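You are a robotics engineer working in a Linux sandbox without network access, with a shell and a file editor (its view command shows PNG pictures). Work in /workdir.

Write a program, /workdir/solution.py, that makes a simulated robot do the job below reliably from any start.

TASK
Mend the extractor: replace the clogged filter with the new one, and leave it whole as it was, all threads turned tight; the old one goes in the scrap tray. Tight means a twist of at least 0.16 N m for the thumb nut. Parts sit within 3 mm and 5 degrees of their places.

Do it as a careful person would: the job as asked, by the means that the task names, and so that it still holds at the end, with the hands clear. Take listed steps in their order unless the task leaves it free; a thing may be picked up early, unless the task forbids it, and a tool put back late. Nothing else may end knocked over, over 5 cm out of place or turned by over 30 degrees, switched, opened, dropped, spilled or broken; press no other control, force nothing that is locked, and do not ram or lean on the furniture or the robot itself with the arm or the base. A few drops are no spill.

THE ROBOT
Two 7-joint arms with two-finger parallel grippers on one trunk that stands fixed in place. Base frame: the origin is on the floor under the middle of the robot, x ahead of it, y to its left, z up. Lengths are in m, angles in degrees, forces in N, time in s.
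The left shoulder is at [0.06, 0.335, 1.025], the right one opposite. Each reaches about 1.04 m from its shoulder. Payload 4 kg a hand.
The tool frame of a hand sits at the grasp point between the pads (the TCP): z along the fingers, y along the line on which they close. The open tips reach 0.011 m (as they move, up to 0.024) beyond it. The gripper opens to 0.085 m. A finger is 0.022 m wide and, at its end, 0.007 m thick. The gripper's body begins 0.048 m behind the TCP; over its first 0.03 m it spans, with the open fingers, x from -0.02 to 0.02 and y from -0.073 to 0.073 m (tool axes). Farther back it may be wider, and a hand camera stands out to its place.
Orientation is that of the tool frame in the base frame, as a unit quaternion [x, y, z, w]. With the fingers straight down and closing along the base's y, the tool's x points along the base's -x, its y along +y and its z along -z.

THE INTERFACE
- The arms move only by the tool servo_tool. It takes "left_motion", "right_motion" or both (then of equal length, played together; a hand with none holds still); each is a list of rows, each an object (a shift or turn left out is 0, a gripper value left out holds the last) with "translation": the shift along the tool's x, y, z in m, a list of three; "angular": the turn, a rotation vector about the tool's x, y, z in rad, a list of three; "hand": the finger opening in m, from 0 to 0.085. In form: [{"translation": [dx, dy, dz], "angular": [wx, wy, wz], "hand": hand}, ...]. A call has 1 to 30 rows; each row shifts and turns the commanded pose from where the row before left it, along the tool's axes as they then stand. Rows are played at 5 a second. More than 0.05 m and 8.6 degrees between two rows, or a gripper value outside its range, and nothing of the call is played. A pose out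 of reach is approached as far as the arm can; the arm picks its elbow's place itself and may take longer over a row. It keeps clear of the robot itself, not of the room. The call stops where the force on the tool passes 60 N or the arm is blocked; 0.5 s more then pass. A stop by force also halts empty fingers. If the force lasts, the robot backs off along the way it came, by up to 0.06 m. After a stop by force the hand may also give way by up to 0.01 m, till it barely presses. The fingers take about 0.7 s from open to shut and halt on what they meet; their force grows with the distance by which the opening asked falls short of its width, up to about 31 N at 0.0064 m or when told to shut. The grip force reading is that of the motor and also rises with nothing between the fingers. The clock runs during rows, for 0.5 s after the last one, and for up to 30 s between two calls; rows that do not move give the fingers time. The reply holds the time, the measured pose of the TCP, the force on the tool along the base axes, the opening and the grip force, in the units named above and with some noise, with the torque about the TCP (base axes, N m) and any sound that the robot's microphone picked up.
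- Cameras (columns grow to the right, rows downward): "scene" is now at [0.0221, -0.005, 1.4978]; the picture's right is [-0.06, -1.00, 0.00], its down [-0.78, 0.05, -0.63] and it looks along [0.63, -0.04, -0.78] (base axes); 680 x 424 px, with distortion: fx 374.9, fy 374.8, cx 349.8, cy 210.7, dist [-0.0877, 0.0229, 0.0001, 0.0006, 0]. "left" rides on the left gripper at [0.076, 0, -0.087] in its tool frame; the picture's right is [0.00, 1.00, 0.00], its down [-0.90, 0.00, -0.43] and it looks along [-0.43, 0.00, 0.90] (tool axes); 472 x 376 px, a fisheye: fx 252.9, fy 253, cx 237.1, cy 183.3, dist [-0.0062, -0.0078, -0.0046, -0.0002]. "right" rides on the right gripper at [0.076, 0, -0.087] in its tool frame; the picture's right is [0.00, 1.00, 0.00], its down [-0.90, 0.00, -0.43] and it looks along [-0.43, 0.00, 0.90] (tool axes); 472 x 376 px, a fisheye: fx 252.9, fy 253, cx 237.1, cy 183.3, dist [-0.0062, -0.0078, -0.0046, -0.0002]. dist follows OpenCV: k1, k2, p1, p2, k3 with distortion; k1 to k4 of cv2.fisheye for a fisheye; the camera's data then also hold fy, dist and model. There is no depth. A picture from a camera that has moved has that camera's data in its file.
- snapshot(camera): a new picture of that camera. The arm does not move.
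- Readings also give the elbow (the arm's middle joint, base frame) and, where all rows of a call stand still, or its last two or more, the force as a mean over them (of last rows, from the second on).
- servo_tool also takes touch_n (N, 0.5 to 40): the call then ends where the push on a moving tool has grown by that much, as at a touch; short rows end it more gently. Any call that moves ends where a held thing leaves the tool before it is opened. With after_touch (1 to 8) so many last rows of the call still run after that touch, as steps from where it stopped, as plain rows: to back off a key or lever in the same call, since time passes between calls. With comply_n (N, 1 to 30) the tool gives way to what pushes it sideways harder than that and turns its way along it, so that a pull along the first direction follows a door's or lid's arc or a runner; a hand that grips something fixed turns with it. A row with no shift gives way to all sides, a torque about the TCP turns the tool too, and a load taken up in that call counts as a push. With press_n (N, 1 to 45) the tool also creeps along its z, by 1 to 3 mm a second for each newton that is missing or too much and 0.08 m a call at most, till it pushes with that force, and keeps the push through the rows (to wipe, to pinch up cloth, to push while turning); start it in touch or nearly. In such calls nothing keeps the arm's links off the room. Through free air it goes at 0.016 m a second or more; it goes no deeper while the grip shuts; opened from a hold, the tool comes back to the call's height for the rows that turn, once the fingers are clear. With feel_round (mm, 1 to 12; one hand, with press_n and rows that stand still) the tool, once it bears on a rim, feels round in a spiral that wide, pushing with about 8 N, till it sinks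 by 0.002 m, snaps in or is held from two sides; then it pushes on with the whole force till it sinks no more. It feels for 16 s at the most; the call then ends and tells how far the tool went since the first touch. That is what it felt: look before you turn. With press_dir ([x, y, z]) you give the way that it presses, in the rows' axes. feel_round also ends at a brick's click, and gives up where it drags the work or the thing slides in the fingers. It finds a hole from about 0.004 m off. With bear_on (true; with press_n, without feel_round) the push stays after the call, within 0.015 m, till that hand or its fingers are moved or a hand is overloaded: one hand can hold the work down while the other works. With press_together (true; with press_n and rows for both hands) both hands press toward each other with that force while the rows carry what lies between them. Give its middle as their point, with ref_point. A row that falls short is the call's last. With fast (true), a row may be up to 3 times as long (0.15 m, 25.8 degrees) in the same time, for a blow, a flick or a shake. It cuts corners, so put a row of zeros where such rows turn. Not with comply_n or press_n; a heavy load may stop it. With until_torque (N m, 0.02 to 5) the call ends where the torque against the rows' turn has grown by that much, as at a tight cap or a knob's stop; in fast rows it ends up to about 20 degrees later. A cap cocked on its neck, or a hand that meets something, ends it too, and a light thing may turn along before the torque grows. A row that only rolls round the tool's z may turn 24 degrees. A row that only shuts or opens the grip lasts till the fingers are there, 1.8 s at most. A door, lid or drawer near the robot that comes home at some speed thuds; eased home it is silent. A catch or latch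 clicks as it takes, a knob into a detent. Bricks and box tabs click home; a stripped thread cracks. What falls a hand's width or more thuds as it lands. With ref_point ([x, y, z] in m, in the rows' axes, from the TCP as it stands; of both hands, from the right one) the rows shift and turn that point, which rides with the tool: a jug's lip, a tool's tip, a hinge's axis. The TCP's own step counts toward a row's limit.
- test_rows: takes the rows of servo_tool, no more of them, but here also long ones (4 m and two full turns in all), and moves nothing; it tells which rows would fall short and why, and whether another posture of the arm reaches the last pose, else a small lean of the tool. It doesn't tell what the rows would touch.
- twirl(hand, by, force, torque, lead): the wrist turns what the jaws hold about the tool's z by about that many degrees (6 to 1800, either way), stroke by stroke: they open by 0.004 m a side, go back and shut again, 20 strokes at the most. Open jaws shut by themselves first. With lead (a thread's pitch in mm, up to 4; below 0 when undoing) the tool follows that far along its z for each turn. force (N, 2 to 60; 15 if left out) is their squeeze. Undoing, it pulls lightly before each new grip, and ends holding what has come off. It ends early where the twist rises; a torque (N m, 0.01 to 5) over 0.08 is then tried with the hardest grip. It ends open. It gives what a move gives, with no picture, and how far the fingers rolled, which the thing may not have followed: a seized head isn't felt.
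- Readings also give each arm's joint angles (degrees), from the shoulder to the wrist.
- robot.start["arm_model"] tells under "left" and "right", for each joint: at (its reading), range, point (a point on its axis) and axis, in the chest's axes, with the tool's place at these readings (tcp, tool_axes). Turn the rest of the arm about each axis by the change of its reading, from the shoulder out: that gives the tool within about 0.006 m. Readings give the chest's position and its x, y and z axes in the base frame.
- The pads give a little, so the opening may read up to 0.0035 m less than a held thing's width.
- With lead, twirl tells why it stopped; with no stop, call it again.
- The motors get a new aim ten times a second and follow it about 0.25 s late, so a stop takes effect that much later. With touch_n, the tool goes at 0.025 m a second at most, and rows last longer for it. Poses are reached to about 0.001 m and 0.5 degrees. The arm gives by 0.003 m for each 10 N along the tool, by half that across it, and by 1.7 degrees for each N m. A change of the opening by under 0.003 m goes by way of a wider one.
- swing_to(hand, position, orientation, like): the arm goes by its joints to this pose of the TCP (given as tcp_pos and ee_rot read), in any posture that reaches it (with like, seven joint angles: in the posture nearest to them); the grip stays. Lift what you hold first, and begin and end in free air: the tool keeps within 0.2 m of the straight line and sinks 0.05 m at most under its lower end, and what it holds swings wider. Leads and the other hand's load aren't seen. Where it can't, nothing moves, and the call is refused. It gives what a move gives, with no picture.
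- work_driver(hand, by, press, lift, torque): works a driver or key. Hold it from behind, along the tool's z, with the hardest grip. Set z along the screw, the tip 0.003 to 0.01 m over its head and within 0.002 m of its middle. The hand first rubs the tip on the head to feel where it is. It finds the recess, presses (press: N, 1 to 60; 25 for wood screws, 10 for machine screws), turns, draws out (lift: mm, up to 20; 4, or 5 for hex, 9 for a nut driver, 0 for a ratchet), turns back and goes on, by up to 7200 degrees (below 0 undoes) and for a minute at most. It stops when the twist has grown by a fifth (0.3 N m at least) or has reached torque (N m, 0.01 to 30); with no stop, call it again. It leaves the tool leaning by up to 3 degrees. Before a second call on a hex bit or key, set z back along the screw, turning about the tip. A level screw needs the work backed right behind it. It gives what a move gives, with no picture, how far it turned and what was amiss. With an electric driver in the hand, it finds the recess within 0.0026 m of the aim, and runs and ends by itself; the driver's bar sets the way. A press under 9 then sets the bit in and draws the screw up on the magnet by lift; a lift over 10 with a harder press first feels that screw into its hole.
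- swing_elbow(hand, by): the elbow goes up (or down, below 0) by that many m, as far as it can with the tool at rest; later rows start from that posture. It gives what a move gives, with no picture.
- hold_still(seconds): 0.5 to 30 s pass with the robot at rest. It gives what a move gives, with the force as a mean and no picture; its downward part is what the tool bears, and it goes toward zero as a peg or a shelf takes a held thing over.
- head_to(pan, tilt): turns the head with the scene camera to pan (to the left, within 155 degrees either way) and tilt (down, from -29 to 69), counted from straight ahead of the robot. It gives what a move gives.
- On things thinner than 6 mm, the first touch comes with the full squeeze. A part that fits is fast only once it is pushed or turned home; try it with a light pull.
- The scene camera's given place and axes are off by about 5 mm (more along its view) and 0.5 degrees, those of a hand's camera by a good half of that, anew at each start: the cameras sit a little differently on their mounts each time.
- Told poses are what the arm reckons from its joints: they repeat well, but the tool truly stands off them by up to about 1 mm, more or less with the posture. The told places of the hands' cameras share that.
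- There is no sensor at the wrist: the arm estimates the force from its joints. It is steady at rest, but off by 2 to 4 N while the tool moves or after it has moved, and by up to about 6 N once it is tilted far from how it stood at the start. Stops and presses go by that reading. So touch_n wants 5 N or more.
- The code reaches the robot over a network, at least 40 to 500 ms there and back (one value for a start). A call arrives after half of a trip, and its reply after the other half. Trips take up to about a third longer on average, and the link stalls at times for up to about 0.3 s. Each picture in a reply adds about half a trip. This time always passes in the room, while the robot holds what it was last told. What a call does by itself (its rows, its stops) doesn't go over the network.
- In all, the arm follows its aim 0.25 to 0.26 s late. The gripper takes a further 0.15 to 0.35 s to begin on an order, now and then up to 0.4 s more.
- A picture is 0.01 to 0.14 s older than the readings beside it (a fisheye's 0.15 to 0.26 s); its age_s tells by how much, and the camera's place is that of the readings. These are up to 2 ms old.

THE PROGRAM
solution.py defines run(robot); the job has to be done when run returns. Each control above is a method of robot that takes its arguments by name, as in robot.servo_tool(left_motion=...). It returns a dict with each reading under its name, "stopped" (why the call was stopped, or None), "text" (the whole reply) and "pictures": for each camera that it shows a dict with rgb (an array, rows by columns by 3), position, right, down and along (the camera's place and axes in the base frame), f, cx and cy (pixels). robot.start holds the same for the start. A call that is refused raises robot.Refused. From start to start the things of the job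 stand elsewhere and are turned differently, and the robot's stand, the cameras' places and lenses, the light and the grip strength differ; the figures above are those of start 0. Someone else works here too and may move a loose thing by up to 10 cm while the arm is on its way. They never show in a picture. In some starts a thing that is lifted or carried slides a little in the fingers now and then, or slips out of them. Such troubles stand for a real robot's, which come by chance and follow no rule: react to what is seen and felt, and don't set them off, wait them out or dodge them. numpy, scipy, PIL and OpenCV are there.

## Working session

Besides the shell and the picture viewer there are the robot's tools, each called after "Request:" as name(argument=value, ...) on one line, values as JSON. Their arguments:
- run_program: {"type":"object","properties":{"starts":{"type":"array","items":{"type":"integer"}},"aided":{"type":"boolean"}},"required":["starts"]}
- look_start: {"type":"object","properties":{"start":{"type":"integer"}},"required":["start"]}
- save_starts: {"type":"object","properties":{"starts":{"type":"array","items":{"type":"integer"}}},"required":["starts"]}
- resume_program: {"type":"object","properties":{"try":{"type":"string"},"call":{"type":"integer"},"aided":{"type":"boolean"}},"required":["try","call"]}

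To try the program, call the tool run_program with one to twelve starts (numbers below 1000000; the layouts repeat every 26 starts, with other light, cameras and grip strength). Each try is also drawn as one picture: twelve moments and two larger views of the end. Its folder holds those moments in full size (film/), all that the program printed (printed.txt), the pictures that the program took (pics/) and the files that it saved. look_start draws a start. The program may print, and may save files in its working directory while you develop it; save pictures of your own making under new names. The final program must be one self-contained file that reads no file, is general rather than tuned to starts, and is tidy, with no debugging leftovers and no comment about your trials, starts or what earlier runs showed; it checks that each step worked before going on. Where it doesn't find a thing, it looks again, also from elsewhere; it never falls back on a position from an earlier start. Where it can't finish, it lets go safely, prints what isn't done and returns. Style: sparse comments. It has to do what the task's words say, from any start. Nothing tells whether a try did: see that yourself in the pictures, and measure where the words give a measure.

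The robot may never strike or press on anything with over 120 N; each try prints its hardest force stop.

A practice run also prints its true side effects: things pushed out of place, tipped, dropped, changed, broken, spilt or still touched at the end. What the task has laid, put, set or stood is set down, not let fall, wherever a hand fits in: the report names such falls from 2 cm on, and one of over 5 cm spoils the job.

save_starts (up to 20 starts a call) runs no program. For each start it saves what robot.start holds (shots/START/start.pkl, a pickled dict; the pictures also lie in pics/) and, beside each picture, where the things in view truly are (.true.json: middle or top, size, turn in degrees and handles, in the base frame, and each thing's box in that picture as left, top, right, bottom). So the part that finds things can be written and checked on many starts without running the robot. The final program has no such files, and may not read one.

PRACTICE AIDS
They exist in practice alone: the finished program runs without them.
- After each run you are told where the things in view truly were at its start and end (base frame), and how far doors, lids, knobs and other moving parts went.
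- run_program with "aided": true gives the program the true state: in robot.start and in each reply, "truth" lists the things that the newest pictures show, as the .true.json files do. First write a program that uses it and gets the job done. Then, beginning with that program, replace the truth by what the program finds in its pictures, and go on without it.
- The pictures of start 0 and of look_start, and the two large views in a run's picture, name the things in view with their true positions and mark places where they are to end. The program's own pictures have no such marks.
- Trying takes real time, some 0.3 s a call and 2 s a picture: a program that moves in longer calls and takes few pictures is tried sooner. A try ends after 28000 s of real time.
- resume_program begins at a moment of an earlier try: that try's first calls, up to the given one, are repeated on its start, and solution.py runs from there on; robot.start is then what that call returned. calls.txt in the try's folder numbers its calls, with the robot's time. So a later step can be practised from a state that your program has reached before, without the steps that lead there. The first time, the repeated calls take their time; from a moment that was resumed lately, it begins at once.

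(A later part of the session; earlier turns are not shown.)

```bash
cd /workdir && cat src/c_job.py
```

```text
# ---------------------------------------------------------------- the parts

class Part:
    """half: half length and width; height: of its top face over what it stands on; crown: what
    stands above that face; width and depth: of the grip; grips: its turns, each with a cost."""

    def __init__(self, name, edges, half, height, crown=0.0, width=0.0, depth=0.0, grips=(), looks=None):
        self.name, self.edges, self.half, self.height, self.crown = name, edges, np.array(half), height, crown
        self.width, self.depth, self.grips, self.looks = width, depth, grips, looks
        self.pose, self.fell, self.failed_grasps, self.failed_places = None, False, [], []

    def outline(self):
        x, y = (np.linspace(-h, h, 7) for h in self.half)
        return np.vstack([grid(x, y), grid(x, y, -self.height)])

    def distance(self, points):
        return box_distance(points, self.pose, self.half, 0, -self.height).min()

    def is_at(self, pose, within):
        return self.pose is not None and np.linalg.norm(pose.p - self.pose.p) < within

    def recognised(self, view, pose):
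        """Away from where it last was, a part must also have the right colours."""
        return self.looks is None or self.is_at(pose, 0.02) or self.looks(view, pose)

    def grasps(self, place):
        """Poses of the hand that grip it at this place, each with a cost."""
        for turn, cost in self.grips:
            for lean in range(8, 34, 3):
                pose = place @ Pose((self.depth + 0.011 * np.sin(np.radians(lean))) * UP, down(turn, lean))
                failures = sum(pose.R[:, 1] @ failed.R[:, 1] > 0.9 for failed in self.failed_grasps)
                yield pose, cost + lean / 20 + 4 * failures * self.fell

    def opening(self, grasp):
        return self.width + 0.022

    def fills(self, gap):
        return abs(gap - self.width) < 0.003

    def approach(self):
        return (self.crown - self.depth + 0.008) * self.pose.R[:, 2]

    def squared(self, held, gap):
        """How it sits once the pads have closed on it."""
        return Pose(held.p * [1, 0, 1], held.R)

    def put_at(self, spot, held):
        """Its pose when it is set down on a spot of the bench."""
        return Pose(spot + self.height * UP, rot('z', 90))


class Filter(Part):
    """It is held by the sides of its tab or, where the hand must lean across the tab, by its ends."""
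    TAB = 0.044

    def __init__(self, name, edges, looks, pleats):
        super().__init__(name, edges, (0.059, 0.059), 0.012, 0.012, 0.008, 0.0015, [(0, 0), (180, 0)], looks)
        self.pleats = pleats

    def grasps(self, place):
        yield from super().grasps(place)
        for pose, cost in super().grasps(place.turned(90)):
            yield pose.moved(0.013 * pose.R[:, 2] * [1, 1, 0] - 0.002 * UP), cost + 25

    def opening(self, grasp):
        return self.TAB + 0.018 if abs(grasp.R[:, 1] @ self.pose.R[:, 0]) > 0.7 else super().opening(grasp)

    def fills(self, gap):
        return super().fills(gap) or abs(gap - self.TAB) < 0.004


DBG = []
class Nut(Part):
    """A knurled disc on a collar. After a fall it may lie at any of the tilts in RESTS; the hand
    then stands it up in stages, leaning one way as it takes it and the other as it sets it down."""
    RESTS = ((0, 0), (28, 0.0045), (52, 0), (90, 0), (105, 0.001), (180, 0))
    LEANS = (-30, 48)
    MIDDLE = -DISC / 2 * UP

    def __init__(self, end):
        super().__init__('thumb nut', nut_edges, (0.013, 0.013), NUT_HEIGHT, width=0.0255, depth=-0.013)
        self.seat = np.array([end * STUD, 0, NUT_HEIGHT])
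        self.on_stud, self.risen = True, 0.0

    def outline(self):
        rims = (0.013, 0.0), (0.013, -DISC), (COLLAR, -NUT_HEIGHT)
        return np.vstack([circle(UP, radius, ANY, z)[:, :3] for radius, z in rims])

    def resting(self, R, foot):
        """Its pose with the disc's middle over foot and its lowest point at foot's height."""
        pose = Pose(foot - R @ self.MIDDLE, R)
        return pose.moved((foot[2] - (pose @ self.outline())[:, 2].min()) * UP)

    def match(self, view, patch, foot):
        """The pose near foot that best explains an orange patch, by edges and by silhouette."""
        def judged(start, tilting):
            found = fit(view, nut_edges, start, [0.01, 0.01, 0.0008, tilting, tilting, 0.2], near=tilting > 0.01)
            cover = found.score if self.on_stud else 2 * overlap(view, found.pose, patch) - 1
            DBG.append((found, cover)); del DBG[:-900]
            return found._replace(score=(found.score + cover) / 2)

        feet = [*(foot + SHIFTS)] + [np.r_[self.pose.p[:2], foot[2]]] * (flat(foot - self.pose.p) < 0.02)
        fits = [judged(self.resting(np.eye(3), start), 0.005) for start in feet]
        for tilt, sunk in () if self.on_stud else self.RESTS:
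            starts = [laid_over(view, self.resting(rot('yz', [tilt, yaw]), foot - sunk * UP), patch.middle)
                      for yaw in range(0, 360 if tilt % 180 else 1, 15)]
            starts.sort(key=lambda start: overlap(view, start, patch))
            fits += [judged(start, 0.05 if tilt % 180 else 0.005) for start in starts[-4:]]
        favour = 0.06 if self.fell else 0.11
        return max(fits, key=lambda f: merit(f) + (f.pose.tilt < 3) * (favour - 0.3 * mottling(view, f.pose)))

    def righted(self, held):
        """The most upright attitude into which the leaning hand can turn it."""
        x, y, z = held.R[:, 2]
        middle, half = np.mean(self.LEANS), np.ptp(self.LEANS) / 2
        lean = middle + np.clip(wrap(np.degrees(np.arctan2(x, -z)) - middle), -half, half)
        return down(0, lean * (abs(y) < 0.6)) @ held.R

    def grasps(self, place):
        foot = place @ self.MIDDLE - (0.006 if place.tilt > 150 else 0.012) * UP
        axis, tilted = place.R[:, 2], place.tilt > 12
        for turn in np.arange(0, 360, 15) + (flat(axis) > 0.2) * np.degrees(np.arctan2(axis[1], axis[0])):
            closing = down(turn)[:, 1]
            askew = abs(axis @ closing)
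            cost = 10 * min(askew, 1 - askew ** 2) + sum(4 * (g.R[:, 1] @ closing) ** 20 for g in self.failed_grasps)
            for lean in (0, 12, 24) + (*self.LEANS, -15, 36) * tilted:
                R = down(turn, lean)
                pose = Pose(foot + (0.003 + 0.011 * flat(R[:, 2])) * UP + 0.01 * R[:, 2] * [1, 1, 0], R)
                yield pose, cost + abs(lean) / 20 + Pose(foot, self.righted(pose.inv() @ place)).tilt / 5

    def fills(self, gap):
        return super().fills(gap) or (flat(self.pose.R[:, 2]) > 0.7 and abs(gap - NUT_HEIGHT) < 0.003)

    def approach(self):
        return 0.028 * UP if self.pose.tilt > 12 else 0.023 * UP

    def squared(self, held, gap):
        axis = held.R[:, 2]
        along = axis * ([1, 0, 1] if gap > 0.022 else [0, 1, 0])
        along /= np.linalg.norm(along) + 1e-9
        R = from_vec(np.cross(axis, along)) @ held.R
        return Pose((held @ self.MIDDLE) * [1, 0, 1] - R @ self.MIDDLE + [0, 0.003 * along[1], 0], R)

    def put_at(self, spot, held):
        return self.resting(self.righted(held), spot)


def box_distance(points, pose, half, top, bottom):
    local = pose.inv() @ points
    outside = np.c_[np.abs(local[:, :2]) - half, np.maximum(local[:, 2] - top, bottom - local[:, 2])]
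    return np.linalg.norm(np.maximum(outside, 0), axis=1) + np.minimum(outside.max(1), 0)


# ---------------------------------------------------------------- the job

CELL = 0.004
STROKE = 280
NUT_OPEN = 0.038
TIGHT = 0.25
PINCHED = 0.4
RESTING = [0.02, 0.02, 0.003, 0.003, 0.003, 0.2]
LEANING = [0.02, 0.02, 0.02, 0.2, 0.2, 0.2]
TILTS = [Pose([0, 0, 0], from_vec(0.26 * axis)) for axis in grid((-1, 0, 1), (-1, 0, 1)) if flat(axis) < 1.1]
# A filter with one edge on the floor of the recess and its underside on the rim.
PROPPED = [Pose([0.06 - run, 0, -RECESS_DEPTH], rot('y', -np.degrees(np.arctan2(RECESS_DEPTH, run))))
           @ Pose([0.059, 0, 0.012]) for run in np.arange(0.118, 0.055, -0.003)]


class Job:
    def __init__(self, robot):
        self.robot = robot
        self.left, self.right = self.arms = Arm(robot, 'left'), Arm(robot, 'right')
        self.housing = Part('extractor', housing_edges, (0.084, 0.068), HOUSING_HEIGHT)
        self.guard = Part('guard', guard_edges, (0.083, 0.066), GUARD_THICKNESS, crown=0.02, width=0.0234,
                          depth=0.0025, grips=[(turn, 3 * (turn % 180 > 0)) for turn in range(0, 360, 30)])
        self.old = Filter('clogged filter', framed_filter_edges(-LIGHTER, 0.005, 0.008), looks_clogged, -LIGHTER)
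        self.new = Filter('new filter', new_filter_edges, looks_new, LIGHTER)
        self.tray = Part('scrap tray', tray_edges, (0.095, 0.08), 0.03, looks=looks_red)
        self.nuts = [Nut(-1), Nut(1)]
        self.parts = [self.housing, self.guard, self.old, self.new, self.tray, *self.nuts]
        self.table = self.bench = self.guard_spot = None
        self.scene_shift = np.zeros(3)
        self.level_felt = False

    @property
    def carry(self):
        return self.table + 0.136

    # -------- moving about

    def rise(self, arm):
        if self.table is not None and arm.tip.p[2] < self.carry - 0.004:
            arm.go(arm.tip.moved((self.carry - arm.tip.p[2]) * UP), step=0.02)

    def travel(self, arm, goal, hand=None):
        """Go to a pose, above everything on the bench, with the other arm out of the way."""
        other = self.right if arm is self.left else self.left
        self.rest(other)
        self.fly(arm, goal, hand)

    def fly(self, arm, goal, hand=None):
        if self.table is None or (flat(goal.p - arm.tip.p) < 0.006 and (arm.tip.inv() @ goal).angle < 6):
            arm.go(goal, hand=hand)
            return
        self.rise(arm)
        over = goal.moved(max(self.carry - goal.p[2], 0) * UP)
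        if arm.load and goal.tilt > 160:
            arm.go(*([over, over, goal] if over.p[2] > goal.p[2] else [goal]), step=0.025)
            return
        arm.go(over, hand=hand, step=0.025 if arm.load else 0.035)
        if over.p[2] > goal.p[2] and arm.go(goal, step=0.01, touch_n=12):
            raise Setback(f'the {arm.side} hand met something on its way down')

    def rest(self, arm):
        goal = Pose([0.42, 0.40 * arm.sign, 1.0], down(arm.work_yaw))
        if arm.load:
            R = goal.R if arm.cramped else arm.tip.R
            goal = arm.drawn_in(Pose([self.housing.pose.p[0] - 0.06, 0.38 * arm.sign, self.carry], R))
        if arm.cramped:
            arm.uncramp(Pose([*goal.p[:2], 1.0], goal.R))
        if np.linalg.norm(goal.p - arm.tip.p) > 0.02:
            self.fly(arm, goal)

    def crowding(self, pose, gap, part):
        """A cost for how near the hand comes to the things on the bench, the studs and the knob."""
        points = pose @ hand_points(gap)
        rooms = [box_distance(points - self.housing.pose.R @ [x, 0, 0], self.housing.pose, (half, half), 0.024, 0).min()
                 for x, half in ((-STUD, 0.005), (0, 0.012), (STUD, 0.005))]
        rooms += [other.distance(points) for other in self.parts if other is not part and other.pose is not None]
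        cost = sum(200 * max(0.012 - room, 0) + 20 * (room < 0.002) for room in rooms)
        line_of_sight = pose @ np.outer(np.linspace(0.3, 0.7, 5), [0.076, 0, -0.134])
        return cost + 2 * (part in self.nuts and self.housing.distance(line_of_sight) < 0.008)

    def awkwardness(self, arm, pose, gap, part, yaw):
        """A cost for a working pose of the hand: reach, wrist range, neighbours, turn from yaw."""
        heading = arm.heading(pose.R)
        lifted = pose.moved((min(self.carry - pose.p[2], 0.02 if part in self.nuts else 0.07)) * UP)
        cost = abs(heading - yaw) / 100 + 100 * (abs(heading - arm.middle_yaw) > 152)
        cost += 100 * (arm.overreach(pose) > 0.003) + 1000 * max(arm.overreach(lifted), 0)
        # A leaning wrist keeps away from the back of the bench and from the other arm.
        wrist, (dx, dy, _) = pose @ [0, 0, -WRIST], -WRIST * pose.R[:, 2]
        cost += 20 * (dx > 0.08 and wrist[0] > self.housing.pose.p[0] + 0.1)
        cost += 20 * (dy * arm.sign < -0.08 and wrist[1] * arm.sign < -0.2)
        if pose.p[2] < self.table + 0.04 or (part in self.nuts and not arm.load):
            cost += self.crowding(pose, gap, part)
        return cost

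    def on_bench(self, part, within=0.004):
        return abs(part.pose.p[2] - part.height - self.table) < within

    def filter_seat(self):
        return self.housing.pose.moved(-FILTER_SINK * UP)

    def guard_seated(self):
        miss = self.housing.pose.moved(GUARD_THICKNESS * UP).inv() @ self.guard.pose
        return flat(miss.p) < 0.011 and abs(miss.p[2]) < 0.0025 and miss.tilt < 1.2 and abs(wrap(miss.yaw, 180)) < 8

    # -------- seeing

    def sight(self, view, part, middle, half, expected=False):
        """The pose of a part within half of middle, or None. expected: it was just seen there."""
        if part in self.nuts:
            return self.sight_nut(view, part, middle, max(half))
        is_filter, top = isinstance(part, Filter), self.housing.pose
        cell, step = (0.002, 3) if view.fisheye else (0.003, 4)
        need = 0.66 + part.fell * (-0.08 if is_filter else 0.02) if view.fisheye else 0.6
        need -= 0.2 * (part is self.tray)

        def starts(heights, count):
            return [pose for z in heights
                    for pose in search(view, part.edges, middle, half, z, cell, range(0, 180, step), count)]

        def plausible(f):
            if f.seen < 0.3 or (f.pose @ part.outline())[:, 2].min() < self.table - (0.005 if view.fisheye else 0.02):
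                return False
            # The rim of the recess has a filter's outline too, and the cards at the back show the parts.
            if is_filter and f.pose.tilt < 5 and np.linalg.norm(f.pose.p - top.p) < 0.008:
                return False
            if f.pose.tilt > 5 and f.pose.p[0] > top.p[0] + 0.16:
                return False
            if is_filter and not view.fisheye and not part.fell and flat(f.pose.p - top.p) < 0.1:
                return False
            return f.score > need - 0.2 * (expected and part.is_at(f.pose, 0.012)) and part.recognised(view, f.pose)

        if is_filter and view.fisheye and not (expected and flat(part.pose.p - top.p) > 0.08):
            if part.fell:
                pose = self.sight_on_housing(view, part, expected)
            else:
                top = self.sight(view, self.housing, top.p, half, expected) or top
                pose = self.sight_in_seat(view, part, top)
            if pose is not None:
                return pose
        heights = [self.table + part.height]
        if part is self.guard:
            heights.append(self.table + HOUSING_HEIGHT + GUARD_THICKNESS)
        fits = [fit(view, part.edges, start, RESTING if start.tilt < 3 else LEANING, near=near)
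                for start in [part.pose] * bool(part.pose) + starts(heights, 5) for near in (False, True)]
< truncated lines 300-683 >
...ns):
        """Set the load down gently; tells whether it met its support at the right height."""
        part = arm.load
        self.hover(arm, target, turns)
        goal = self.placing(arm, target, turns, arm.yaw)
        goal.p[2] = max(goal.p[2], self.table + 0.011 * flat(goal.R[:, 2]))
        arm.go(goal.moved(0.02 * UP), step=0.02)
        short = arm.feel_down(goal.p[2] - 0.004)
        if short > 0.008:
            return False
        if short < 0.001:
            arm.feel_down(goal.p[2] - 0.018)
        self.release(arm)
        self.update(part, part.pose if target.tilt > 25 else part.pose.level(target.p[2]))
        self.rise(arm)
        return True

    def parking(self, arm):
        """A place for the load. A nut that is not yet upright there needs room for the next grasp."""
        def handy(hand, pose):
            return self.awkwardness(hand, pose, arm.width + 0.02, part, hand.heading(pose.R)) < 1.5

        part = arm.load
        sample = part.put_at(np.zeros(3), arm.held)
        if sample.tilt < 25:
            for spot in self.free_spots(arm, part):
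                pose = self.placing(arm, sample.moved(spot), self.turns(part))
                if handy(arm, pose):
                    return sample.moved(spot), self.turns(part)
        else:
            own, grasps = self.nearest_arm(self.stud(part)), list(part.grasps(sample))
            least = min(cost for _, cost in grasps)
            grasps = [sample.inv() @ grasp for grasp, cost in grasps if cost < least + 1.5]
            for spot in self.free_spots(arm, part, lasting=False):
                for place in (sample.moved(spot).swivelled(turn) for turn in range(0, 360, 30)):
                    if handy(arm, place @ arm.held.inv()) and any(handy(own, place @ grasp) for grasp in grasps):
                        return place, [0]
        raise Setback(f'there is no free place for the {part.name}')

    def put_aside(self, arm):
        part = arm.load
        for _ in range(3):
            place, turns = self.parking(arm)
            part.failed_places.append(place)
            if self.set_down(arm, place, turns):
                return
        raise Setback(f'the {part.name} does not get down onto the bench')

    def fit_onto(self, arm, base, place, drop, yaw=None):
        """Bring the load to its place on base, from drop above it, and let go once it is down."""
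        part, misses = arm.load, 0
        slack, lowest = (0.005, -FILTER_SINK) if part is self.new else (0.0025, 0.0)

        def goal():
            target = base.pose.level(base.pose.p[2]) @ Pose(place)
            return self.placing(arm, target, self.turns(part), yaw)

        for _ in range(7):
            if arm.held.tilt < 130:
                raise Setback(f'the {part.name} is held too aslant')
            self.locate(arm, base)
            if base is self.guard and not self.guard_seated():
                raise Setback('the guard is no longer on the studs')
            if not self.hold_kept(arm):
                continue
            if arm.overreach(goal().moved(drop * UP)) > 0.007 or goal().p[2] < base.pose.p[2] + lowest:
                raise Setback(f'the {part.name} is held too awkwardly')
            self.travel(arm, goal().moved((drop + 0.003) * UP))
            before, view = goal(), arm.look()
            if not self.hold_kept(arm):
                continue
            if base is self.guard and not (self.spot(arm, base, view) and flat(goal().p - before.p) < 0.003):
                continue
            arm.settle(goal().moved(drop * UP))
            z = goal().p[2]
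            arm.feel_down(z - 0.003)
            for way in ({}, {'feel_round': 3}):
                if z + slack < arm.tip.p[2] < z + drop - 0.002:
                    arm.play([STILL] * 10, press_n=8, press_dir=(-UP @ arm.tip.R).tolist(), **way)
            if arm.tip.p[2] < z + slack and (part is not self.new or arm.look() and self.pleats_kept(arm)):
                self.release(arm)
                return
            misses += 1
            if misses == 3:
                break
        raise Setback(f'the {part.name} does not go into its place')

    # -------- the nuts

    def stud(self, nut):
        return self.housing.pose @ (nut.seat + GUARD_THICKNESS * UP)

    def nearest_arm(self, point):
        return min(self.arms, key=lambda arm: flat(point - arm.shoulder))

    def find_nut(self, nut):
        """Find a loose nut. One that fell or strayed is set upright near its stud."""
        def arm_for(point):
            return own if own.reaches(point, 0.02) and point[1] * own.sign > -0.2 else self.nearest_arm(point)

        own = self.nearest_arm(self.stud(nut))
        for _ in range(6):
            self.locate(arm_for(nut.pose.p), nut)
            if flat(nut.pose.p - self.stud(nut)) < 0.006 and nut.pose.tilt < 25:
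                nut.on_stud, nut.fell = True, False
                return
            if self.on_bench(nut) and own.reaches(nut.pose.p, 0.02) and not nut.fell:
                return
            nut.fell, arm = True, arm_for(nut.pose.p)
            self.pick(arm, nut)
            self.put_aside(arm)
        raise Setback('the thumb nut does not come to stand upright')

    def spot_on_stud(self, arm, nut):
        if not self.spot(arm, nut) or flat(nut.pose.p - self.stud(nut)) > 0.007:
            nut.on_stud, nut.fell = False, True
            raise Setback('the thumb nut is not seen on its stud')

    def round_nut(self, arm, nut, yaw, look):
        """Set the open fingers round a nut on its stud, upright and at this yaw."""
        if arm.gap < NUT_OPEN - 0.004:
            arm.grip(NUT_OPEN)
        if abs(arm.yaw - yaw) > 10:
            arm.play(roll(arm.yaw - yaw) + [STILL])
        if look:
            self.spot_on_stud(arm, nut)
        arm.settle(Pose(nut.pose.p + nut.depth * UP, down(yaw)), 0.0008)

    def reach_nut(self, arm, nut):
        self.locate(arm, self.guard)
        yaw = arm.work_yaw if nut.pose.p[1] * arm.sign > self.guard.pose.p[1] * arm.sign else 3 * arm.work_yaw
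        for _ in range(3):
            before = nut.pose.p
            above = Pose(before + 0.006 * UP, down(yaw))
            if arm.overreach(above) > 0.008:
                raise Setback('the thumb nut is out of reach')
            self.travel(arm, above, NUT_OPEN)
            self.spot_on_stud(arm, nut)
            if flat(nut.pose.p - before) < 0.004:
                break
        arm.settle(Pose(nut.pose.p + 0.004 * UP, down(yaw)), 0.0015)
        if arm.feel_down(nut.pose.p[2] + nut.depth, 7) > 0.004:
            raise Setback('the fingers do not get down beside the thumb nut')

    def follow_thread(self, nut, degrees):
        low = (self.guard.pose @ nut.seat)[2]
        nut.risen = np.clip(nut.pose.p[2] - low - PITCH * degrees / 360, 0, THREAD)
        nut.pose = Pose([*nut.pose.p[:2], low + nut.risen])

    def unscrew(self, arm, nut):
        self.reach_nut(arm, nut)
        yaw, needed = arm.middle_yaw - STROKE / 2, int(360 * THREAD / PITCH / STROKE)
        for stroke in range(needed + 6):
            self.round_nut(arm, nut, yaw, stroke % 3 == 0)
            arm.play([SHUT] + roll(-STROKE, -PITCH * STROKE / 360) + [{'hand': NUT_OPEN}] + roll(STROKE))
            self.follow_thread(nut, -STROKE)
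            if stroke >= needed:
                self.round_nut(arm, nut, arm.work_yaw, True)
                arm.grip(0.0)
                nut.on_stud = False
                if abs(arm.gap - nut.width) < 0.002 and self.take_up(arm, nut):
                    return
                nut.on_stud = True
        raise Setback('the thumb nut does not come off')

    def tighten(self, arm, nut):
        self.reach_nut(arm, nut)
        yaw = arm.middle_yaw + STROKE / 2
        for stroke in range(13):
            self.round_nut(arm, nut, yaw, stroke % 3 == 0)
            sink = PITCH * STROKE / 360 + 0.001 * (stroke == 0)
            firm = arm.play([SHUT] + roll(STROKE, sink), until_torque=TIGHT)
            self.follow_thread(nut, yaw - arm.yaw)
            if firm or stroke > 7:
                self.round_nut(arm, nut, arm.middle_yaw + 60, True)
                torque = TIGHT if stroke < 10 else 0.2
                # The twist is only estimated, so a tight nut is pinched up further, or till the fingers slip.
                tight = arm.twirl(360, torque) and (arm.twirl(60, PINCHED) or arm.twirl(360, torque))
                arm.grip(NUT_OPEN)
                if tight:
                    return
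                self.follow_thread(nut, 360)
        raise Setback('the thumb nut does not come tight')

    def nut_rise(self, arm, nut):
        """How far a nut stands above its seat, by touch."""
        top = self.guard.pose @ nut.seat
        above = Pose([*nut.pose.p[:2], top[2] + THREAD + 0.006], down(arm.yaw))
        arm.go(above, step=0.01)
        arm.grip(0.0)
        arm.feel_down(top[2] - 0.004, 5)
        rise = arm.tip.p[2] - top[2]
        self.rise(arm)
        return rise

    # -------- the steps; each tells whether its aim is seen to be reached

    def take_nut_off(self, nut):
        arm = self.nearest_arm(self.stud(nut))
        if self.guard_spot is None:
            self.guard_spot = next(self.free_spots(self.right, self.guard), None)
        if not nut.on_stud:
            self.find_nut(nut)
        if not nut.on_stud:
            return True
        self.unscrew(arm, nut)
        self.put_aside(arm)
        return False

    def take_guard_off(self):
        arm = self.right
        self.locate(arm, self.guard)
        if self.on_bench(self.guard) and self.guard.pose.tilt < 3:
            self.guard_spot = None
            return True
        self.pick(arm, self.guard)
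        self.put_aside(arm)
        return False

    def tray_floor(self, arm):
        floor = self.tray.pose.level(self.table + self.tray.height - TRAY_DEPTH + self.old.height)
        return floor.moved(0.012 * floor.R[:, 0] * np.sign(floor.R[:, 0] @ (arm.shoulder - floor.p)))

    def scrap_old_filter(self):
        arm, turns = self.left, range(0, 360, 90)
        self.old.pose = self.old.pose or self.filter_seat()
        self.locate(arm, self.tray)
        self.locate(arm, self.old)
        corners = self.tray.pose.inv() @ self.old.pose @ self.old.outline()
        if (np.abs(corners[:, :2]) < self.tray.half).all() and corners[:, 2].max() < -0.006 and not self.old.fell:
            return True
        self.pick(arm, self.old)
        self.hover(arm, self.tray_floor(arm), turns)
        if not self.spot(arm, self.tray, arm.view):
            self.locate(arm, self.tray)
        if not self.set_down(arm, self.tray_floor(arm), turns):
            raise Setback('the clogged filter does not get down into the tray')
        return False

    def fit_new_filter(self):
        arm = self.right
        self.locate(arm, self.new)
        if self.new.is_at(self.filter_seat(), 0.001) and not self.new.fell:
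            return True
        from_bench = self.on_bench(self.new)
        self.pick(arm, self.new, self.filter_seat())
        if from_bench and arm.width < Filter.TAB / 2:
            self.fit_onto(arm, self.housing, -FILTER_SINK * UP, FILTER_SINK + self.new.height + 0.02)
        else:
            self.put_aside(arm)
        return False

    def fit_guard(self):
        arm = self.right
        self.locate(arm, self.guard)
        if self.guard_seated() and not self.guard.fell:
            return True
        self.pick(arm, self.guard, self.housing.pose.moved(GUARD_THICKNESS * UP))
        self.fit_onto(arm, self.housing, GUARD_THICKNESS * UP, 0.023)
        return False

    def fit_nut(self, nut):
        arm = self.nearest_arm(self.stud(nut))
        if not self.guard_seated() and not self.fit_guard():
            return False
        if not nut.on_stud:
            self.find_nut(nut)
        if not nut.on_stud:
            self.pick(arm, nut)
            outward = self.stud(nut) - self.housing.pose.p
            yaw = arm.heading(down(np.degrees(np.arctan2(outward[1], outward[0]))))
            self.fit_onto(arm, self.guard, nut.seat + THREAD * UP, 0.011, yaw)
            nut.on_stud, nut.risen = True, THREAD
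        self.tighten(arm, nut)
        if self.nut_rise(arm, nut) < 0.002:
            return True
        self.unscrew(arm, nut)
        raise Setback('the thumb nut came tight before it was down')

    # -------- the whole

    def recover(self):
        """Empty the hands without letting anything fall, and lift them."""
        for arm in self.arms:
            for attempt in range(4):
                try:
                    if not arm.load and arm.gap < NUT_OPEN - 0.005:
                        arm.grip(min(arm.gap + 0.014, NUT_OPEN))
                    if arm.cramped:
                        self.rest(arm)
                    if arm.load and attempt < 2:
                        arm.grip(0.0)
                        self.put_aside(arm)
                    elif arm.load:
                        arm.load.fell = True
                        arm.feel_down(self.table)
                        self.release(arm)
                    self.rise(arm)
                    break
                except (Setback, self.robot.Refused) as trouble:
                    print(f'While clearing the {arm.side} hand: {trouble}')

    def persist(self, aim, step, *arguments):
        for _ in range(8):
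            try:
                if step(*arguments):
                    print(f'Done: {aim}.')
                    return True
            except (Setback, self.robot.Refused) as trouble:
                print(f'Trying to {aim}: {trouble}')
                self.recover()
        return False

    def steps(self):
        yield 'find the parts', self.survey
        first = min(self.arms, key=lambda arm: min(flat(nut.pose.p - arm.shoulder) for nut in self.nuts))
        for arm in sorted(self.arms, key=lambda arm: arm is not first):
            yield f'calibrate the {arm.side} camera', self.calibrate, arm
        self.nuts.sort(key=lambda nut: -nut.pose.p[1])
        for side, nut in zip(('left', 'right'), self.nuts):
            yield f'take off the {side} thumb nut', self.take_nut_off, nut
        yield 'take off the guard', self.take_guard_off
        yield 'put the clogged filter in the scrap tray', self.scrap_old_filter
        yield 'fit the new filter', self.fit_new_filter
        yield 'fit the guard', self.fit_guard
        for side, nut in zip(('right', 'left'), self.nuts[::-1]):
            yield f'fit and tighten the {side} thumb nut', self.fit_nut, nut
        yield 'see that the clogged filter is still in the scrap tray', self.scrap_old_filter


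def run(robot):
    job = Job(robot)
    for aim, *step in job.steps():
        if not job.persist(aim, *step):
            print(f'Not done: could not {aim}; the later steps are left undone too.')
            break
    job.recover()
    for arm in job.arms:
        job.persist(f'clear the {arm.side} hand', lambda: job.rest(arm) or True)
```

```bash
cd /workdir && sed -n 298,685p src/c_job.py
```

```text
        fits = [fit(view, part.edges, start, RESTING if start.tilt < 3 else LEANING, near=near)
                for start in [part.pose] * bool(part.pose) + starts(heights, 5) for near in (False, True)]
        if is_filter and view.fisheye:
            best = max(fits, key=merit).pose.level(heights[0])
            fits += [fit(view, part.edges, best.moved(shift), RESTING, near=True) for shift in SHIFTS]
        fits = list(filter(plausible, fits))
        if part.grips and (not fits or (part.fell and not expected)):
            rough = starts(self.table + np.arange(0.015, 0.11, 0.015), 3)
            leaning = best_fits(view, part.edges, [start @ tilt for start in rough for tilt in TILTS], LEANING)
            if part.fell and view.fisheye:
                leaning += best_fits(view, part.edges, self.against_housing(view, part), LEANING)
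            if is_filter and view.fisheye:
                leaning = [fit(view, part.edges, along_bar(view, f.pose), LEANING, near=True) for f in leaning]
            fits += filter(plausible, [f._replace(score=f.score - 0.04) for f in leaning])
        return max(fits, key=merit).pose if fits else None

    def against_housing(self, view, part):
        """Likely poses of a part that leans on a side of the housing."""
        for side in range(4):
            rim = self.housing.pose.turned(90 * side) @ Pose([self.housing.half[side % 2], 0, 0])
            for slope in (35, 45, 55):
                plane = Pose(rim.p, rim.R @ rot('y', slope)) @ Pose([0.06, 0, part.height])
                aslant = view.seen_from(plane)
                if aslant.camera.p[2] > 0.08:
                    for pose in search(aslant, part.edges, (0, 0), (0.03, 0.09), 0, 0.002, range(0, 180, 3), 2):
                        yield plane @ pose

    def sight_in_seat(self, view, part, rim):
        seat = rim.moved(-FILTER_SINK * UP)
        sunk = fit(view, sunk_filter_edges(part.pleats), seat, [0.0003] * 3 + [0.001] * 3)
        if rim is self.housing.pose or sunk.score < 0.28 or sunk.seen < 0.5 or not part.recognised(view, seat):
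            return None
        self.update(self.housing, rim)
        return self.filter_seat()

    def sight_on_housing(self, view, part, expected):
        """A fallen filter: in its seat, flat on the housing or propped on the rim."""
        top, model = self.housing.pose, framed_filter_edges(part.pleats, 0.008, 0.006)
        firm, loose = [0.001, 0.001, 0.0005, 0.003, 0.003, 0.01], [0.01, 0.01, 0.001, 0.01, 0.01, 0.1]
        if expected:
            found = fit(view, model, part.pose, firm, near=True)
            return found.pose if found.score > 0.38 and found.seen > 0.5 else None
        sunk = [self.filter_seat()] + [top.turned(side) @ pose for side in range(0, 360, 90) for pose in PROPPED]
        lying = search(view, model, top.p, (0.07, 0.07), top.p[2] + part.height, 0.002, range(0, 180, 3))
        fits = [found for starts, spread in ((sunk, firm), (lying, loose))
                for found in best_fits(view, model, [along_bar(view, start) for start in starts], spread)]
        found = max(fits, key=merit)
        return found.pose if found.score > 0.46 and found.seen > 0.65 and part.looks(view, found.pose) else None

    def floors(self, view, pixel, nut):
        """What a nut at this pixel may rest on: points under it, the highest first."""
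        if nut.on_stud:
            yield view.ground(pixel, nut.pose.p[2] - 0.006) - 0.012 * UP
            return
        tops = [(Pose(self.stud(nut)), np.zeros(2), NUT_HEIGHT - THREAD), (self.guard.pose, self.guard.half, 0.0)]
        tops += [(part.pose, part.half, TRAY_DEPTH * (part is self.tray)) for part in (self.old, self.new, self.tray)
                 if part.pose and self.on_bench(part, 0.01)]
        for pose, half, sunk in tops + [(Pose(self.table * UP), np.full(2, np.inf), 0.0)]:
            foot = view.ground(pixel, pose.p[2] - sunk + 0.011) - 0.011 * UP
            outside = box_distance(foot[None], pose, half, 1, -1)[0]
            in_housing = self.housing.distance(foot[None] + 0.011 * UP) < 0.004
            if outside < 0.008 and not in_housing and foot[0] < self.housing.pose.p[0] + 0.2:
                yield foot
            if outside < -0.008:
                return

    def sight_nut(self, view, nut, middle, radius):
        twin, found = self.nuts[nut is self.nuts[0]], []
        view = view.without(twin.pose @ twin.outline())
        below_guard = view.without(self.guard.pose @ self.guard.outline())
        for patch in orange_patches(view):
            size = np.sqrt(patch.mask.sum()) / view.lens['f']
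            feet = [foot for foot in self.floors(view, patch.middle, nut) if flat(foot - middle) < radius
                    and (0.008 if view.fisheye else 0.014) < size * np.linalg.norm(foot - view.camera.p) < 0.038]
            if feet and view.fisheye:
                views = [view if foot[2] > self.table + 0.04 else below_guard for foot in feet]
                found.append(max((nut.match(v, patch, foot) for v, foot in zip(views, feet)), key=merit))
            elif feet:
                found.append(Fit(nut.resting(np.eye(3), feet[0]), 1.0, 1.0))
        found = [f for f in found if f.score > (0.55 if nut.fell else 0.62) and f.seen > 0.55]
        return min(found, key=lambda f: flat(f.pose.p - middle) - 0.2 * f.score).pose if found else None

    def spot(self, arm, part, view=None, expected=True):
        """Look for a part from where the hand is; tells whether it was seen."""
        view = view or arm.look()
        if part not in self.nuts:
            view = view.without_fingers(arm.gap)
        if arm.load:
            view = view.without(arm.tip @ arm.held @ arm.load.outline())
        pose = self.sight(view, part, part.pose.p, (0.16, 0.16), expected)
        if pose is not None:
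            self.update(part, pose)
        return pose is not None

    def update(self, part, pose):
        part.pose = (pose.level(pose.p[2]) if pose.tilt < 1.2 else pose).facing_like(part.pose)
        part.fell |= pose.tilt > 12
        if part is self.guard and (any(nut.on_stud for nut in self.nuts) or self.guard_seated()):
            part.pose = part.pose.facing_like(self.housing.pose)
            self.housing.pose = part.pose.moved(-GUARD_THICKNESS * UP)
            for nut in self.nuts:
                if nut.on_stud:
                    nut.pose = Pose(part.pose @ nut.seat + nut.risen * UP)

    def overview(self, pan=0):
        for arm in self.arms:
            self.rest(arm)
        self.robot.head_to(pan=pan, tilt=50)
        view = View(self.robot.snapshot(camera='scene')['pictures']['scene'])
        view.camera.p += self.scene_shift
        return view

    def viewpoint(self, arm, part):
        if arm.load:
            R = rot('z', arm.work_yaw - arm.heading(arm.held.R.T)) @ arm.held.R.T
            back = 0.07 * R[:, 0] if arm.load in self.nuts else [arm.load.half[1] + 0.045, 0, 0]
        else:
            R = down(arm.work_yaw, 10)
            back = (0.01 + 0.3 * max(self.carry - part.pose.p[2] - 0.04, 0)) * R[:, 0]
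        return Pose([*(part.pose.p - back)[:2], self.carry], R)

    def locate(self, arm, part):
        """Find a part with the hand's camera: where it last was, where the head sees it, round about."""
        shifts = [(0, 0, 0), None, (-0.08, 0, 0.05), (0, 0.12, 0.05), (0, -0.12, 0.05), (0.06, 0, 0.05)]
        for shift in shifts:
            if shift is None:
                pose = self.sight(self.overview(), part, self.housing.pose.p, (0.3, 0.55))
                if pose is None:
                    continue
                self.update(part, pose)
                shift = (0, 0, 0)
            for _ in range(3):
                before = part.pose.p
                goal = arm.drawn_in(self.viewpoint(arm, part).moved(shift))
                self.travel(arm, goal, None if arm.load else WIDE)
                if not self.spot(arm, part, expected=False):
                    break
                if flat(part.pose.p - before) < 0.03 and not any(shift):
                    return
                shift = (0, 0, 0)
        raise Setback(f'the {part.name} is not to be seen')

    def measure_hold(self, arm):
        """Measure in the newest picture how the load sits in the fingers."""
        def worth(f):
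            if part in self.nuts:
                return f.score
            # By its edges alone, a pleat can pass for a filter's end.
            contrast = frame_contrast(view, f.pose) if part is self.new else 0
            return 1.5 * f.score + 0.45 * contrast - 22 * flat(f.pose.p - arm.tip @ arm.grasped.p)

        part, view, start = arm.load, arm.view, arm.tip @ arm.held
        if part in self.nuts:
            spread = [0.002, 0.0005, 0.0005, 0.002, 0.02, 0.001]
        else:
            spread, view = [0.005, 0.001, 0.005, 0.001, 0.15, 0.01], view.without_fingers(arm.gap)
        found = fit(view, part.edges, start, spread, arm.tip.R)
        if found.score < (0.72 if part in self.nuts else 0.82) or part is self.new:
            spread = [0.005, 0.001, 0.005, 0.002, 0.15, 0.01]
            drops = (-0.014, -0.009, -0.004, 0, 0.005) if part in self.nuts else (0, 0.004, 0.008)
            slides = [(arm.tip @ Pose([x, 0, 0], rot('y', pitch)) @ arm.grasped).moved(-drop * UP)
                      for x in (-0.006, 0, 0.006) for drop in drops for pitch in (-24, -12, 0, 12, 24)]
            slid = max((fit(view, part.edges, s, spread, arm.tip.R) for s in slides), key=worth)
            found = slid if worth(slid) > worth(found) + 0.06 else found
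        if found.score < 0.5:
            raise Setback(f'the {part.name} is not seen in the fingers')
        arm.held, arm.hold_view = arm.tip.inv() @ found.pose, view

    def pleats_kept(self, arm):
        """Whether the held filter looks in the newest picture as it did in the one before."""
        corners = arm.hold_view.camera @ arm.view.camera.inv() @ arm.tip @ arm.held @ grid(*[(-0.055, 0.055)] * 2)
        kept = same_pleats(arm.hold_view, arm.view, corners)
        if kept:
            arm.hold_view = arm.view.without_fingers(arm.gap)
        return kept

    def hold_kept(self, arm):
        """Whether the load sits in the fingers as it did; if not, it is measured anew."""
        before = arm.held
        if arm.load is not self.new:
            self.measure_hold(arm)
            change = before.inv() @ arm.held
            return np.linalg.norm(change.p) < 0.0015 and change.tilt < 3
        if self.pleats_kept(arm):
            return True
        # The dark filter's outline shows only against the bare bench.
        self.hover(arm, *self.parking(arm), arm.yaw)
        return False

    # -------- getting ready

    def survey(self):
        for pan in (0, 25, -25):
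            view = self.overview(pan)
            for z in (0.82, 0.78, 0.86, 0.74, 0.90):
                starts = search(view, closed_extractor_edges, (0.65, 0), (0.25, 0.4), z, 0.003, range(0, 180, 4))
                found = max((fit(view, closed_extractor_edges, start, [0.01] * 3 + [0.003, 0.003, 0.1])
                             for start in starts), key=lambda f: f.score * f.seen)
                if found.score * found.seen > 0.62:
                    self.update(self.guard, found.pose)
                    self.table = found.pose.p[2] - HOUSING_HEIGHT - GUARD_THICKNESS
                    for part in (self.new, self.tray):
                        part.pose = self.sight(view, part, found.pose.p, (0.3, 0.55)) or part.pose
                    if self.new.pose and self.tray.pose:
                        self.map_bench(view)
                        return True
        raise Setback('the extractor, the new filter and the scrap tray are not all to be seen')

    def map_bench(self, view):
        points, rgb, seen = view.plan(self.housing.pose.p, (0.3, 0.55), self.table, CELL)
        front = self.housing.pose.p + grid(np.linspace(-0.17, -0.11, 7), np.linspace(-0.12, 0.08, 11))
        front[:, 2] = self.table
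        r, g, b = np.moveaxis((cv2.GaussianBlur(rgb, (0, 0), 0.8) + 1) / view.colour(front), -1, 0)
        bare = (r > 0.5) & (np.abs(g / r - 1) < 0.06) & (b < 1.05 * r)
        taped = (r > 0.7) & (g > 0.82 * r) & (b < 0.85 * g)
        free = cv2.medianBlur(np.uint8(seen & (bare | taped)), 3) > 0
        under_filter = box_distance(points.reshape(-1, 3), self.new.pose, self.new.half, 1, -1) < 0.02
        self.bench = points, free | under_filter.reshape(free.shape)

    def calibrate(self, arm):
        """Find where the camera sits on the hand, from two looks at the guard half a turn apart."""
        for _ in range(2):
            before, looks = self.guard.pose.p, []
            for yaw in (arm.work_yaw + 180 * arm.sign, arm.work_yaw):
                self.travel(arm, arm.drawn_in(Pose([*before[:2], self.carry], down(yaw))), WIDE)
                view = arm.look().without_fingers(arm.gap)
                starts = [start for z in before[2] + np.array([-0.007, 0, 0.007])
                          for start in search(view, guard_edges, before, (0.13, 0.13), z, 0.002, range(0, 180, 3))]
                found = max(best_fits(view, guard_edges, starts, [0.02, 0.02, 0.01, 0.005, 0.005, 0.2]), key=merit)
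                if found.score < 0.62:
                    self.locate(arm, self.guard)
                    raise Setback('the guard is not where it was')
                looks.append((arm.tip.R, found.pose))
            (R1, first), (R2, second) = looks
            error = np.linalg.lstsq((R1 - R2)[:, :2], first.p - second.p, rcond=None)[0]
            if np.linalg.norm(error) > 0.014:
                raise Setback('the guard was moved')
            arm.camera_place[:2] -= error
            seen = second.level(second.p[2]).moved(-R2[:, :2] @ error)
            self.update(self.guard, seen)
            if flat(seen.p - before) < 0.04:
                break
        if not self.level_felt:
            self.feel_level(arm, before)
        level = self.table + HOUSING_HEIGHT + GUARD_THICKNESS
        arm.camera_place[2] += seen.p[2] - level
        self.update(self.guard, seen.level(level))
        return True

    def feel_level(self, arm, scene_guard):
        """Touch a nut to learn the true height, and set the head camera's findings right by it."""
        top = min((nut.pose.p for nut in self.nuts), key=lambda p: flat(p - arm.shoulder))
        above = Pose(top + 0.014 * UP, down(arm.work_yaw))
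        self.travel(arm, above, 0.0)
        arm.settle(above)
        if arm.feel_down(top[2] - 0.014, 5) < 0.003:
            raise Setback('no nut is felt where it was seen')
        level = arm.tip.p[2] - NUT_HEIGHT
        self.rise(arm)
        shift = np.r_[self.guard.pose.p[:2], level] - scene_guard
        self.table, self.level_felt = level - HOUSING_HEIGHT - GUARD_THICKNESS, True
        if flat(shift) < 0.03:
            self.scene_shift = shift
        shift = np.r_[self.scene_shift[:2], shift[2]]
        self.new.pose, self.tray.pose = self.new.pose.moved(shift), self.tray.pose.moved(shift)
        self.bench = self.bench[0] + shift, self.bench[1]

    # -------- picking and placing

    def free_spots(self, arm, part, lasting=True):
        """Points of the bench within the arm's reach and with room for a part, the best first."""
        points, bare = self.bench
        edge = int(np.median([np.argmax(column) for column in bare.T if column.any()]))
        taken = np.zeros_like(bare)
        others = [(other.pose, other.half) for other in self.parts if other is not part and other.pose]
        if self.guard_spot is not None and part is not self.guard and lasting:
            others.append((self.guard.put_at(self.guard_spot, None), self.guard.half))
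        for pose, half in others + [(Pose(pose.p), np.array([0.02, 0.02])) for pose in part.failed_places]:
            taken |= (box_distance(points.reshape(-1, 3), pose, half, 1, -1) < 0).reshape(bare.shape)

        def room(mask, half):
            kernel = np.ones(2 * np.rint(half[::-1] / CELL).astype(int) + 1)
            inside = cv2.erode(np.uint8(mask), kernel, borderValue=0)
            return cv2.distanceTransform(inside, cv2.DIST_L2, 3) * CELL

        inland = points[..., 0] - points[edge, 0, 0]
        if part in self.nuts:
            near, gap = self.stud(part), room(bare & ~taken, part.half)
            cost = 10 * np.maximum(0.033 - gap, 0) + np.maximum(0.16 - inland, 0)
            cost += 9 * ~self.nearest_arm(near).reaches(points)
        else:
            near = self.housing.pose.p + [-0.1, 0.15 * arm.sign, 0]
            gap, overhang = room((bare | (inland < 1.5 * CELL)) & ~taken, part.half), part.half[1] - inland
            backdrop = 0.02 * (part is self.new)
            cost = 10 * np.maximum(0.025 + backdrop - gap, 0) + 5 * np.maximum(overhang + backdrop, 0)
            cost += 9 * (overhang > 0.04)
        cost = cost + np.linalg.norm(points[..., :2] - near[:2], axis=-1) + 9 * (gap < 0.011)
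        cost += 9 * ~arm.reaches(points)
        points, cost = points[::2, ::2].reshape(-1, 3), cost[::2, ::2].ravel()
        for i in np.argsort(cost)[:min((cost < 9).sum(), 600)]:
            yield np.r_[points[i, :2], self.table]

    def placing(self, arm, target, turns, yaw=None):
        """The handiest pose of the hand that puts its load at target, turned by one of turns."""
        poses = [target.swivelled(turn) @ arm.held.inv() for turn in turns]
        yaw = arm.work_yaw if yaw is None else yaw
        return min(poses, key=lambda pose: self.awkwardness(arm, pose, arm.width + 0.02, arm.load, yaw))

    def turns(self, part):
        return range(0, 360, 15 if part in self.nuts else 180)

    def grasp(self, arm, part, bound_for):
        """The handiest grasp among those with which the hand reaches bound_for."""
        options = []
        for pose, cost in part.grasps(part.pose):
            cost += self.awkwardness(arm, pose, part.opening(pose) - 0.002, part, arm.work_yaw)
            if bound_for:
                ends = [bound_for.turned(turn) @ part.pose.inv() @ pose for turn in (0, 180)]
                cost += 0.3 * min(self.awkwardness(arm, end, 0.0, part, arm.work_yaw) for end in ends)
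            options.append((cost, pose))
        _, pose = min(options, key=lambda option: option[0])
        if arm.overreach(pose) > 0.006:
            raise Setback(f'the {part.name} is out of reach')
        return pose

    def pick(self, arm, part, bound_for=None):
        """Take up a part that has just been located."""
        grasp = self.grasp(arm, part, bound_for)
        try:
            for _ in range(3):
                before = part.pose.p
                self.travel(arm, grasp.moved(part.approach()), part.opening(grasp))
                if not self.spot(arm, part):
                    raise Setback(f'the {part.name} is no longer there')
                grasp = self.grasp(arm, part, bound_for)
                if np.linalg.norm(part.pose.p - before) < 0.005:
                    break
            self.close_on(arm, part, grasp)
        except Setback:
            part.failed_grasps.append(grasp)
            raise
        part.failed_grasps.clear()
        if not self.take_up(arm, part):
            raise Setback(f'the {part.name} is stuck')

    def close_on(self, arm, part, grasp):
        self.travel(arm, grasp.moved(part.approach()), part.opening(grasp))
        arm.settle(grasp.moved(part.approach()))
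        if part.pose.tilt > 3 and part not in self.nuts:
            arm.go(grasp, step=0.0025, touch_n=7)
        elif arm.feel_down(grasp.p[2], 7) > 0.004:
            raise Setback(f'the fingers do not get down beside the {part.name}')
        arm.grip(0.0)
        if not part.fills(arm.gap):
            arm.grip(part.opening(grasp))
            raise Setback(f'the fingers did not close on the {part.name}')

    def take_up(self, arm, part):
        """Lift what the fingers have closed on; if it holds fast, leave it."""
        arm.load, arm.width = part, arm.gap
        arm.held = arm.grasped = part.squared(arm.tip.inv() @ part.pose, arm.gap)
        part.fell, part.failed_places, start = False, [], arm.tip
        height, force = (0.012, 7) if part in self.nuts else (0.03, 12)
        if arm.go(start.moved(height * UP), step=0.004, touch_n=force):
            arm.feel_down(start.p[2])
            self.release(arm)
            return False
        if part in self.nuts:
            arm.go(start.moved(0.038 * UP), step=0.02)
        elif part is not self.new:
            self.rise(arm)
        arm.look()
        self.measure_hold(arm)
        return True

    def release(self, arm):
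        part, arm.load = arm.load, None
        part.pose = arm.tip @ arm.held
        arm.grip(arm.width + 0.013)

    def hover(self, arm, target, turns, yaw=None):
        self.travel(arm, self.placing(arm, target, turns, yaw).moved(0.035 * UP))
        arm.look()
        self.measure_hold(arm)

    def set_down(self, arm, target, turns):
        """Set the load down gently; tells whether it met its support at the right height."""
        part = arm.load
```

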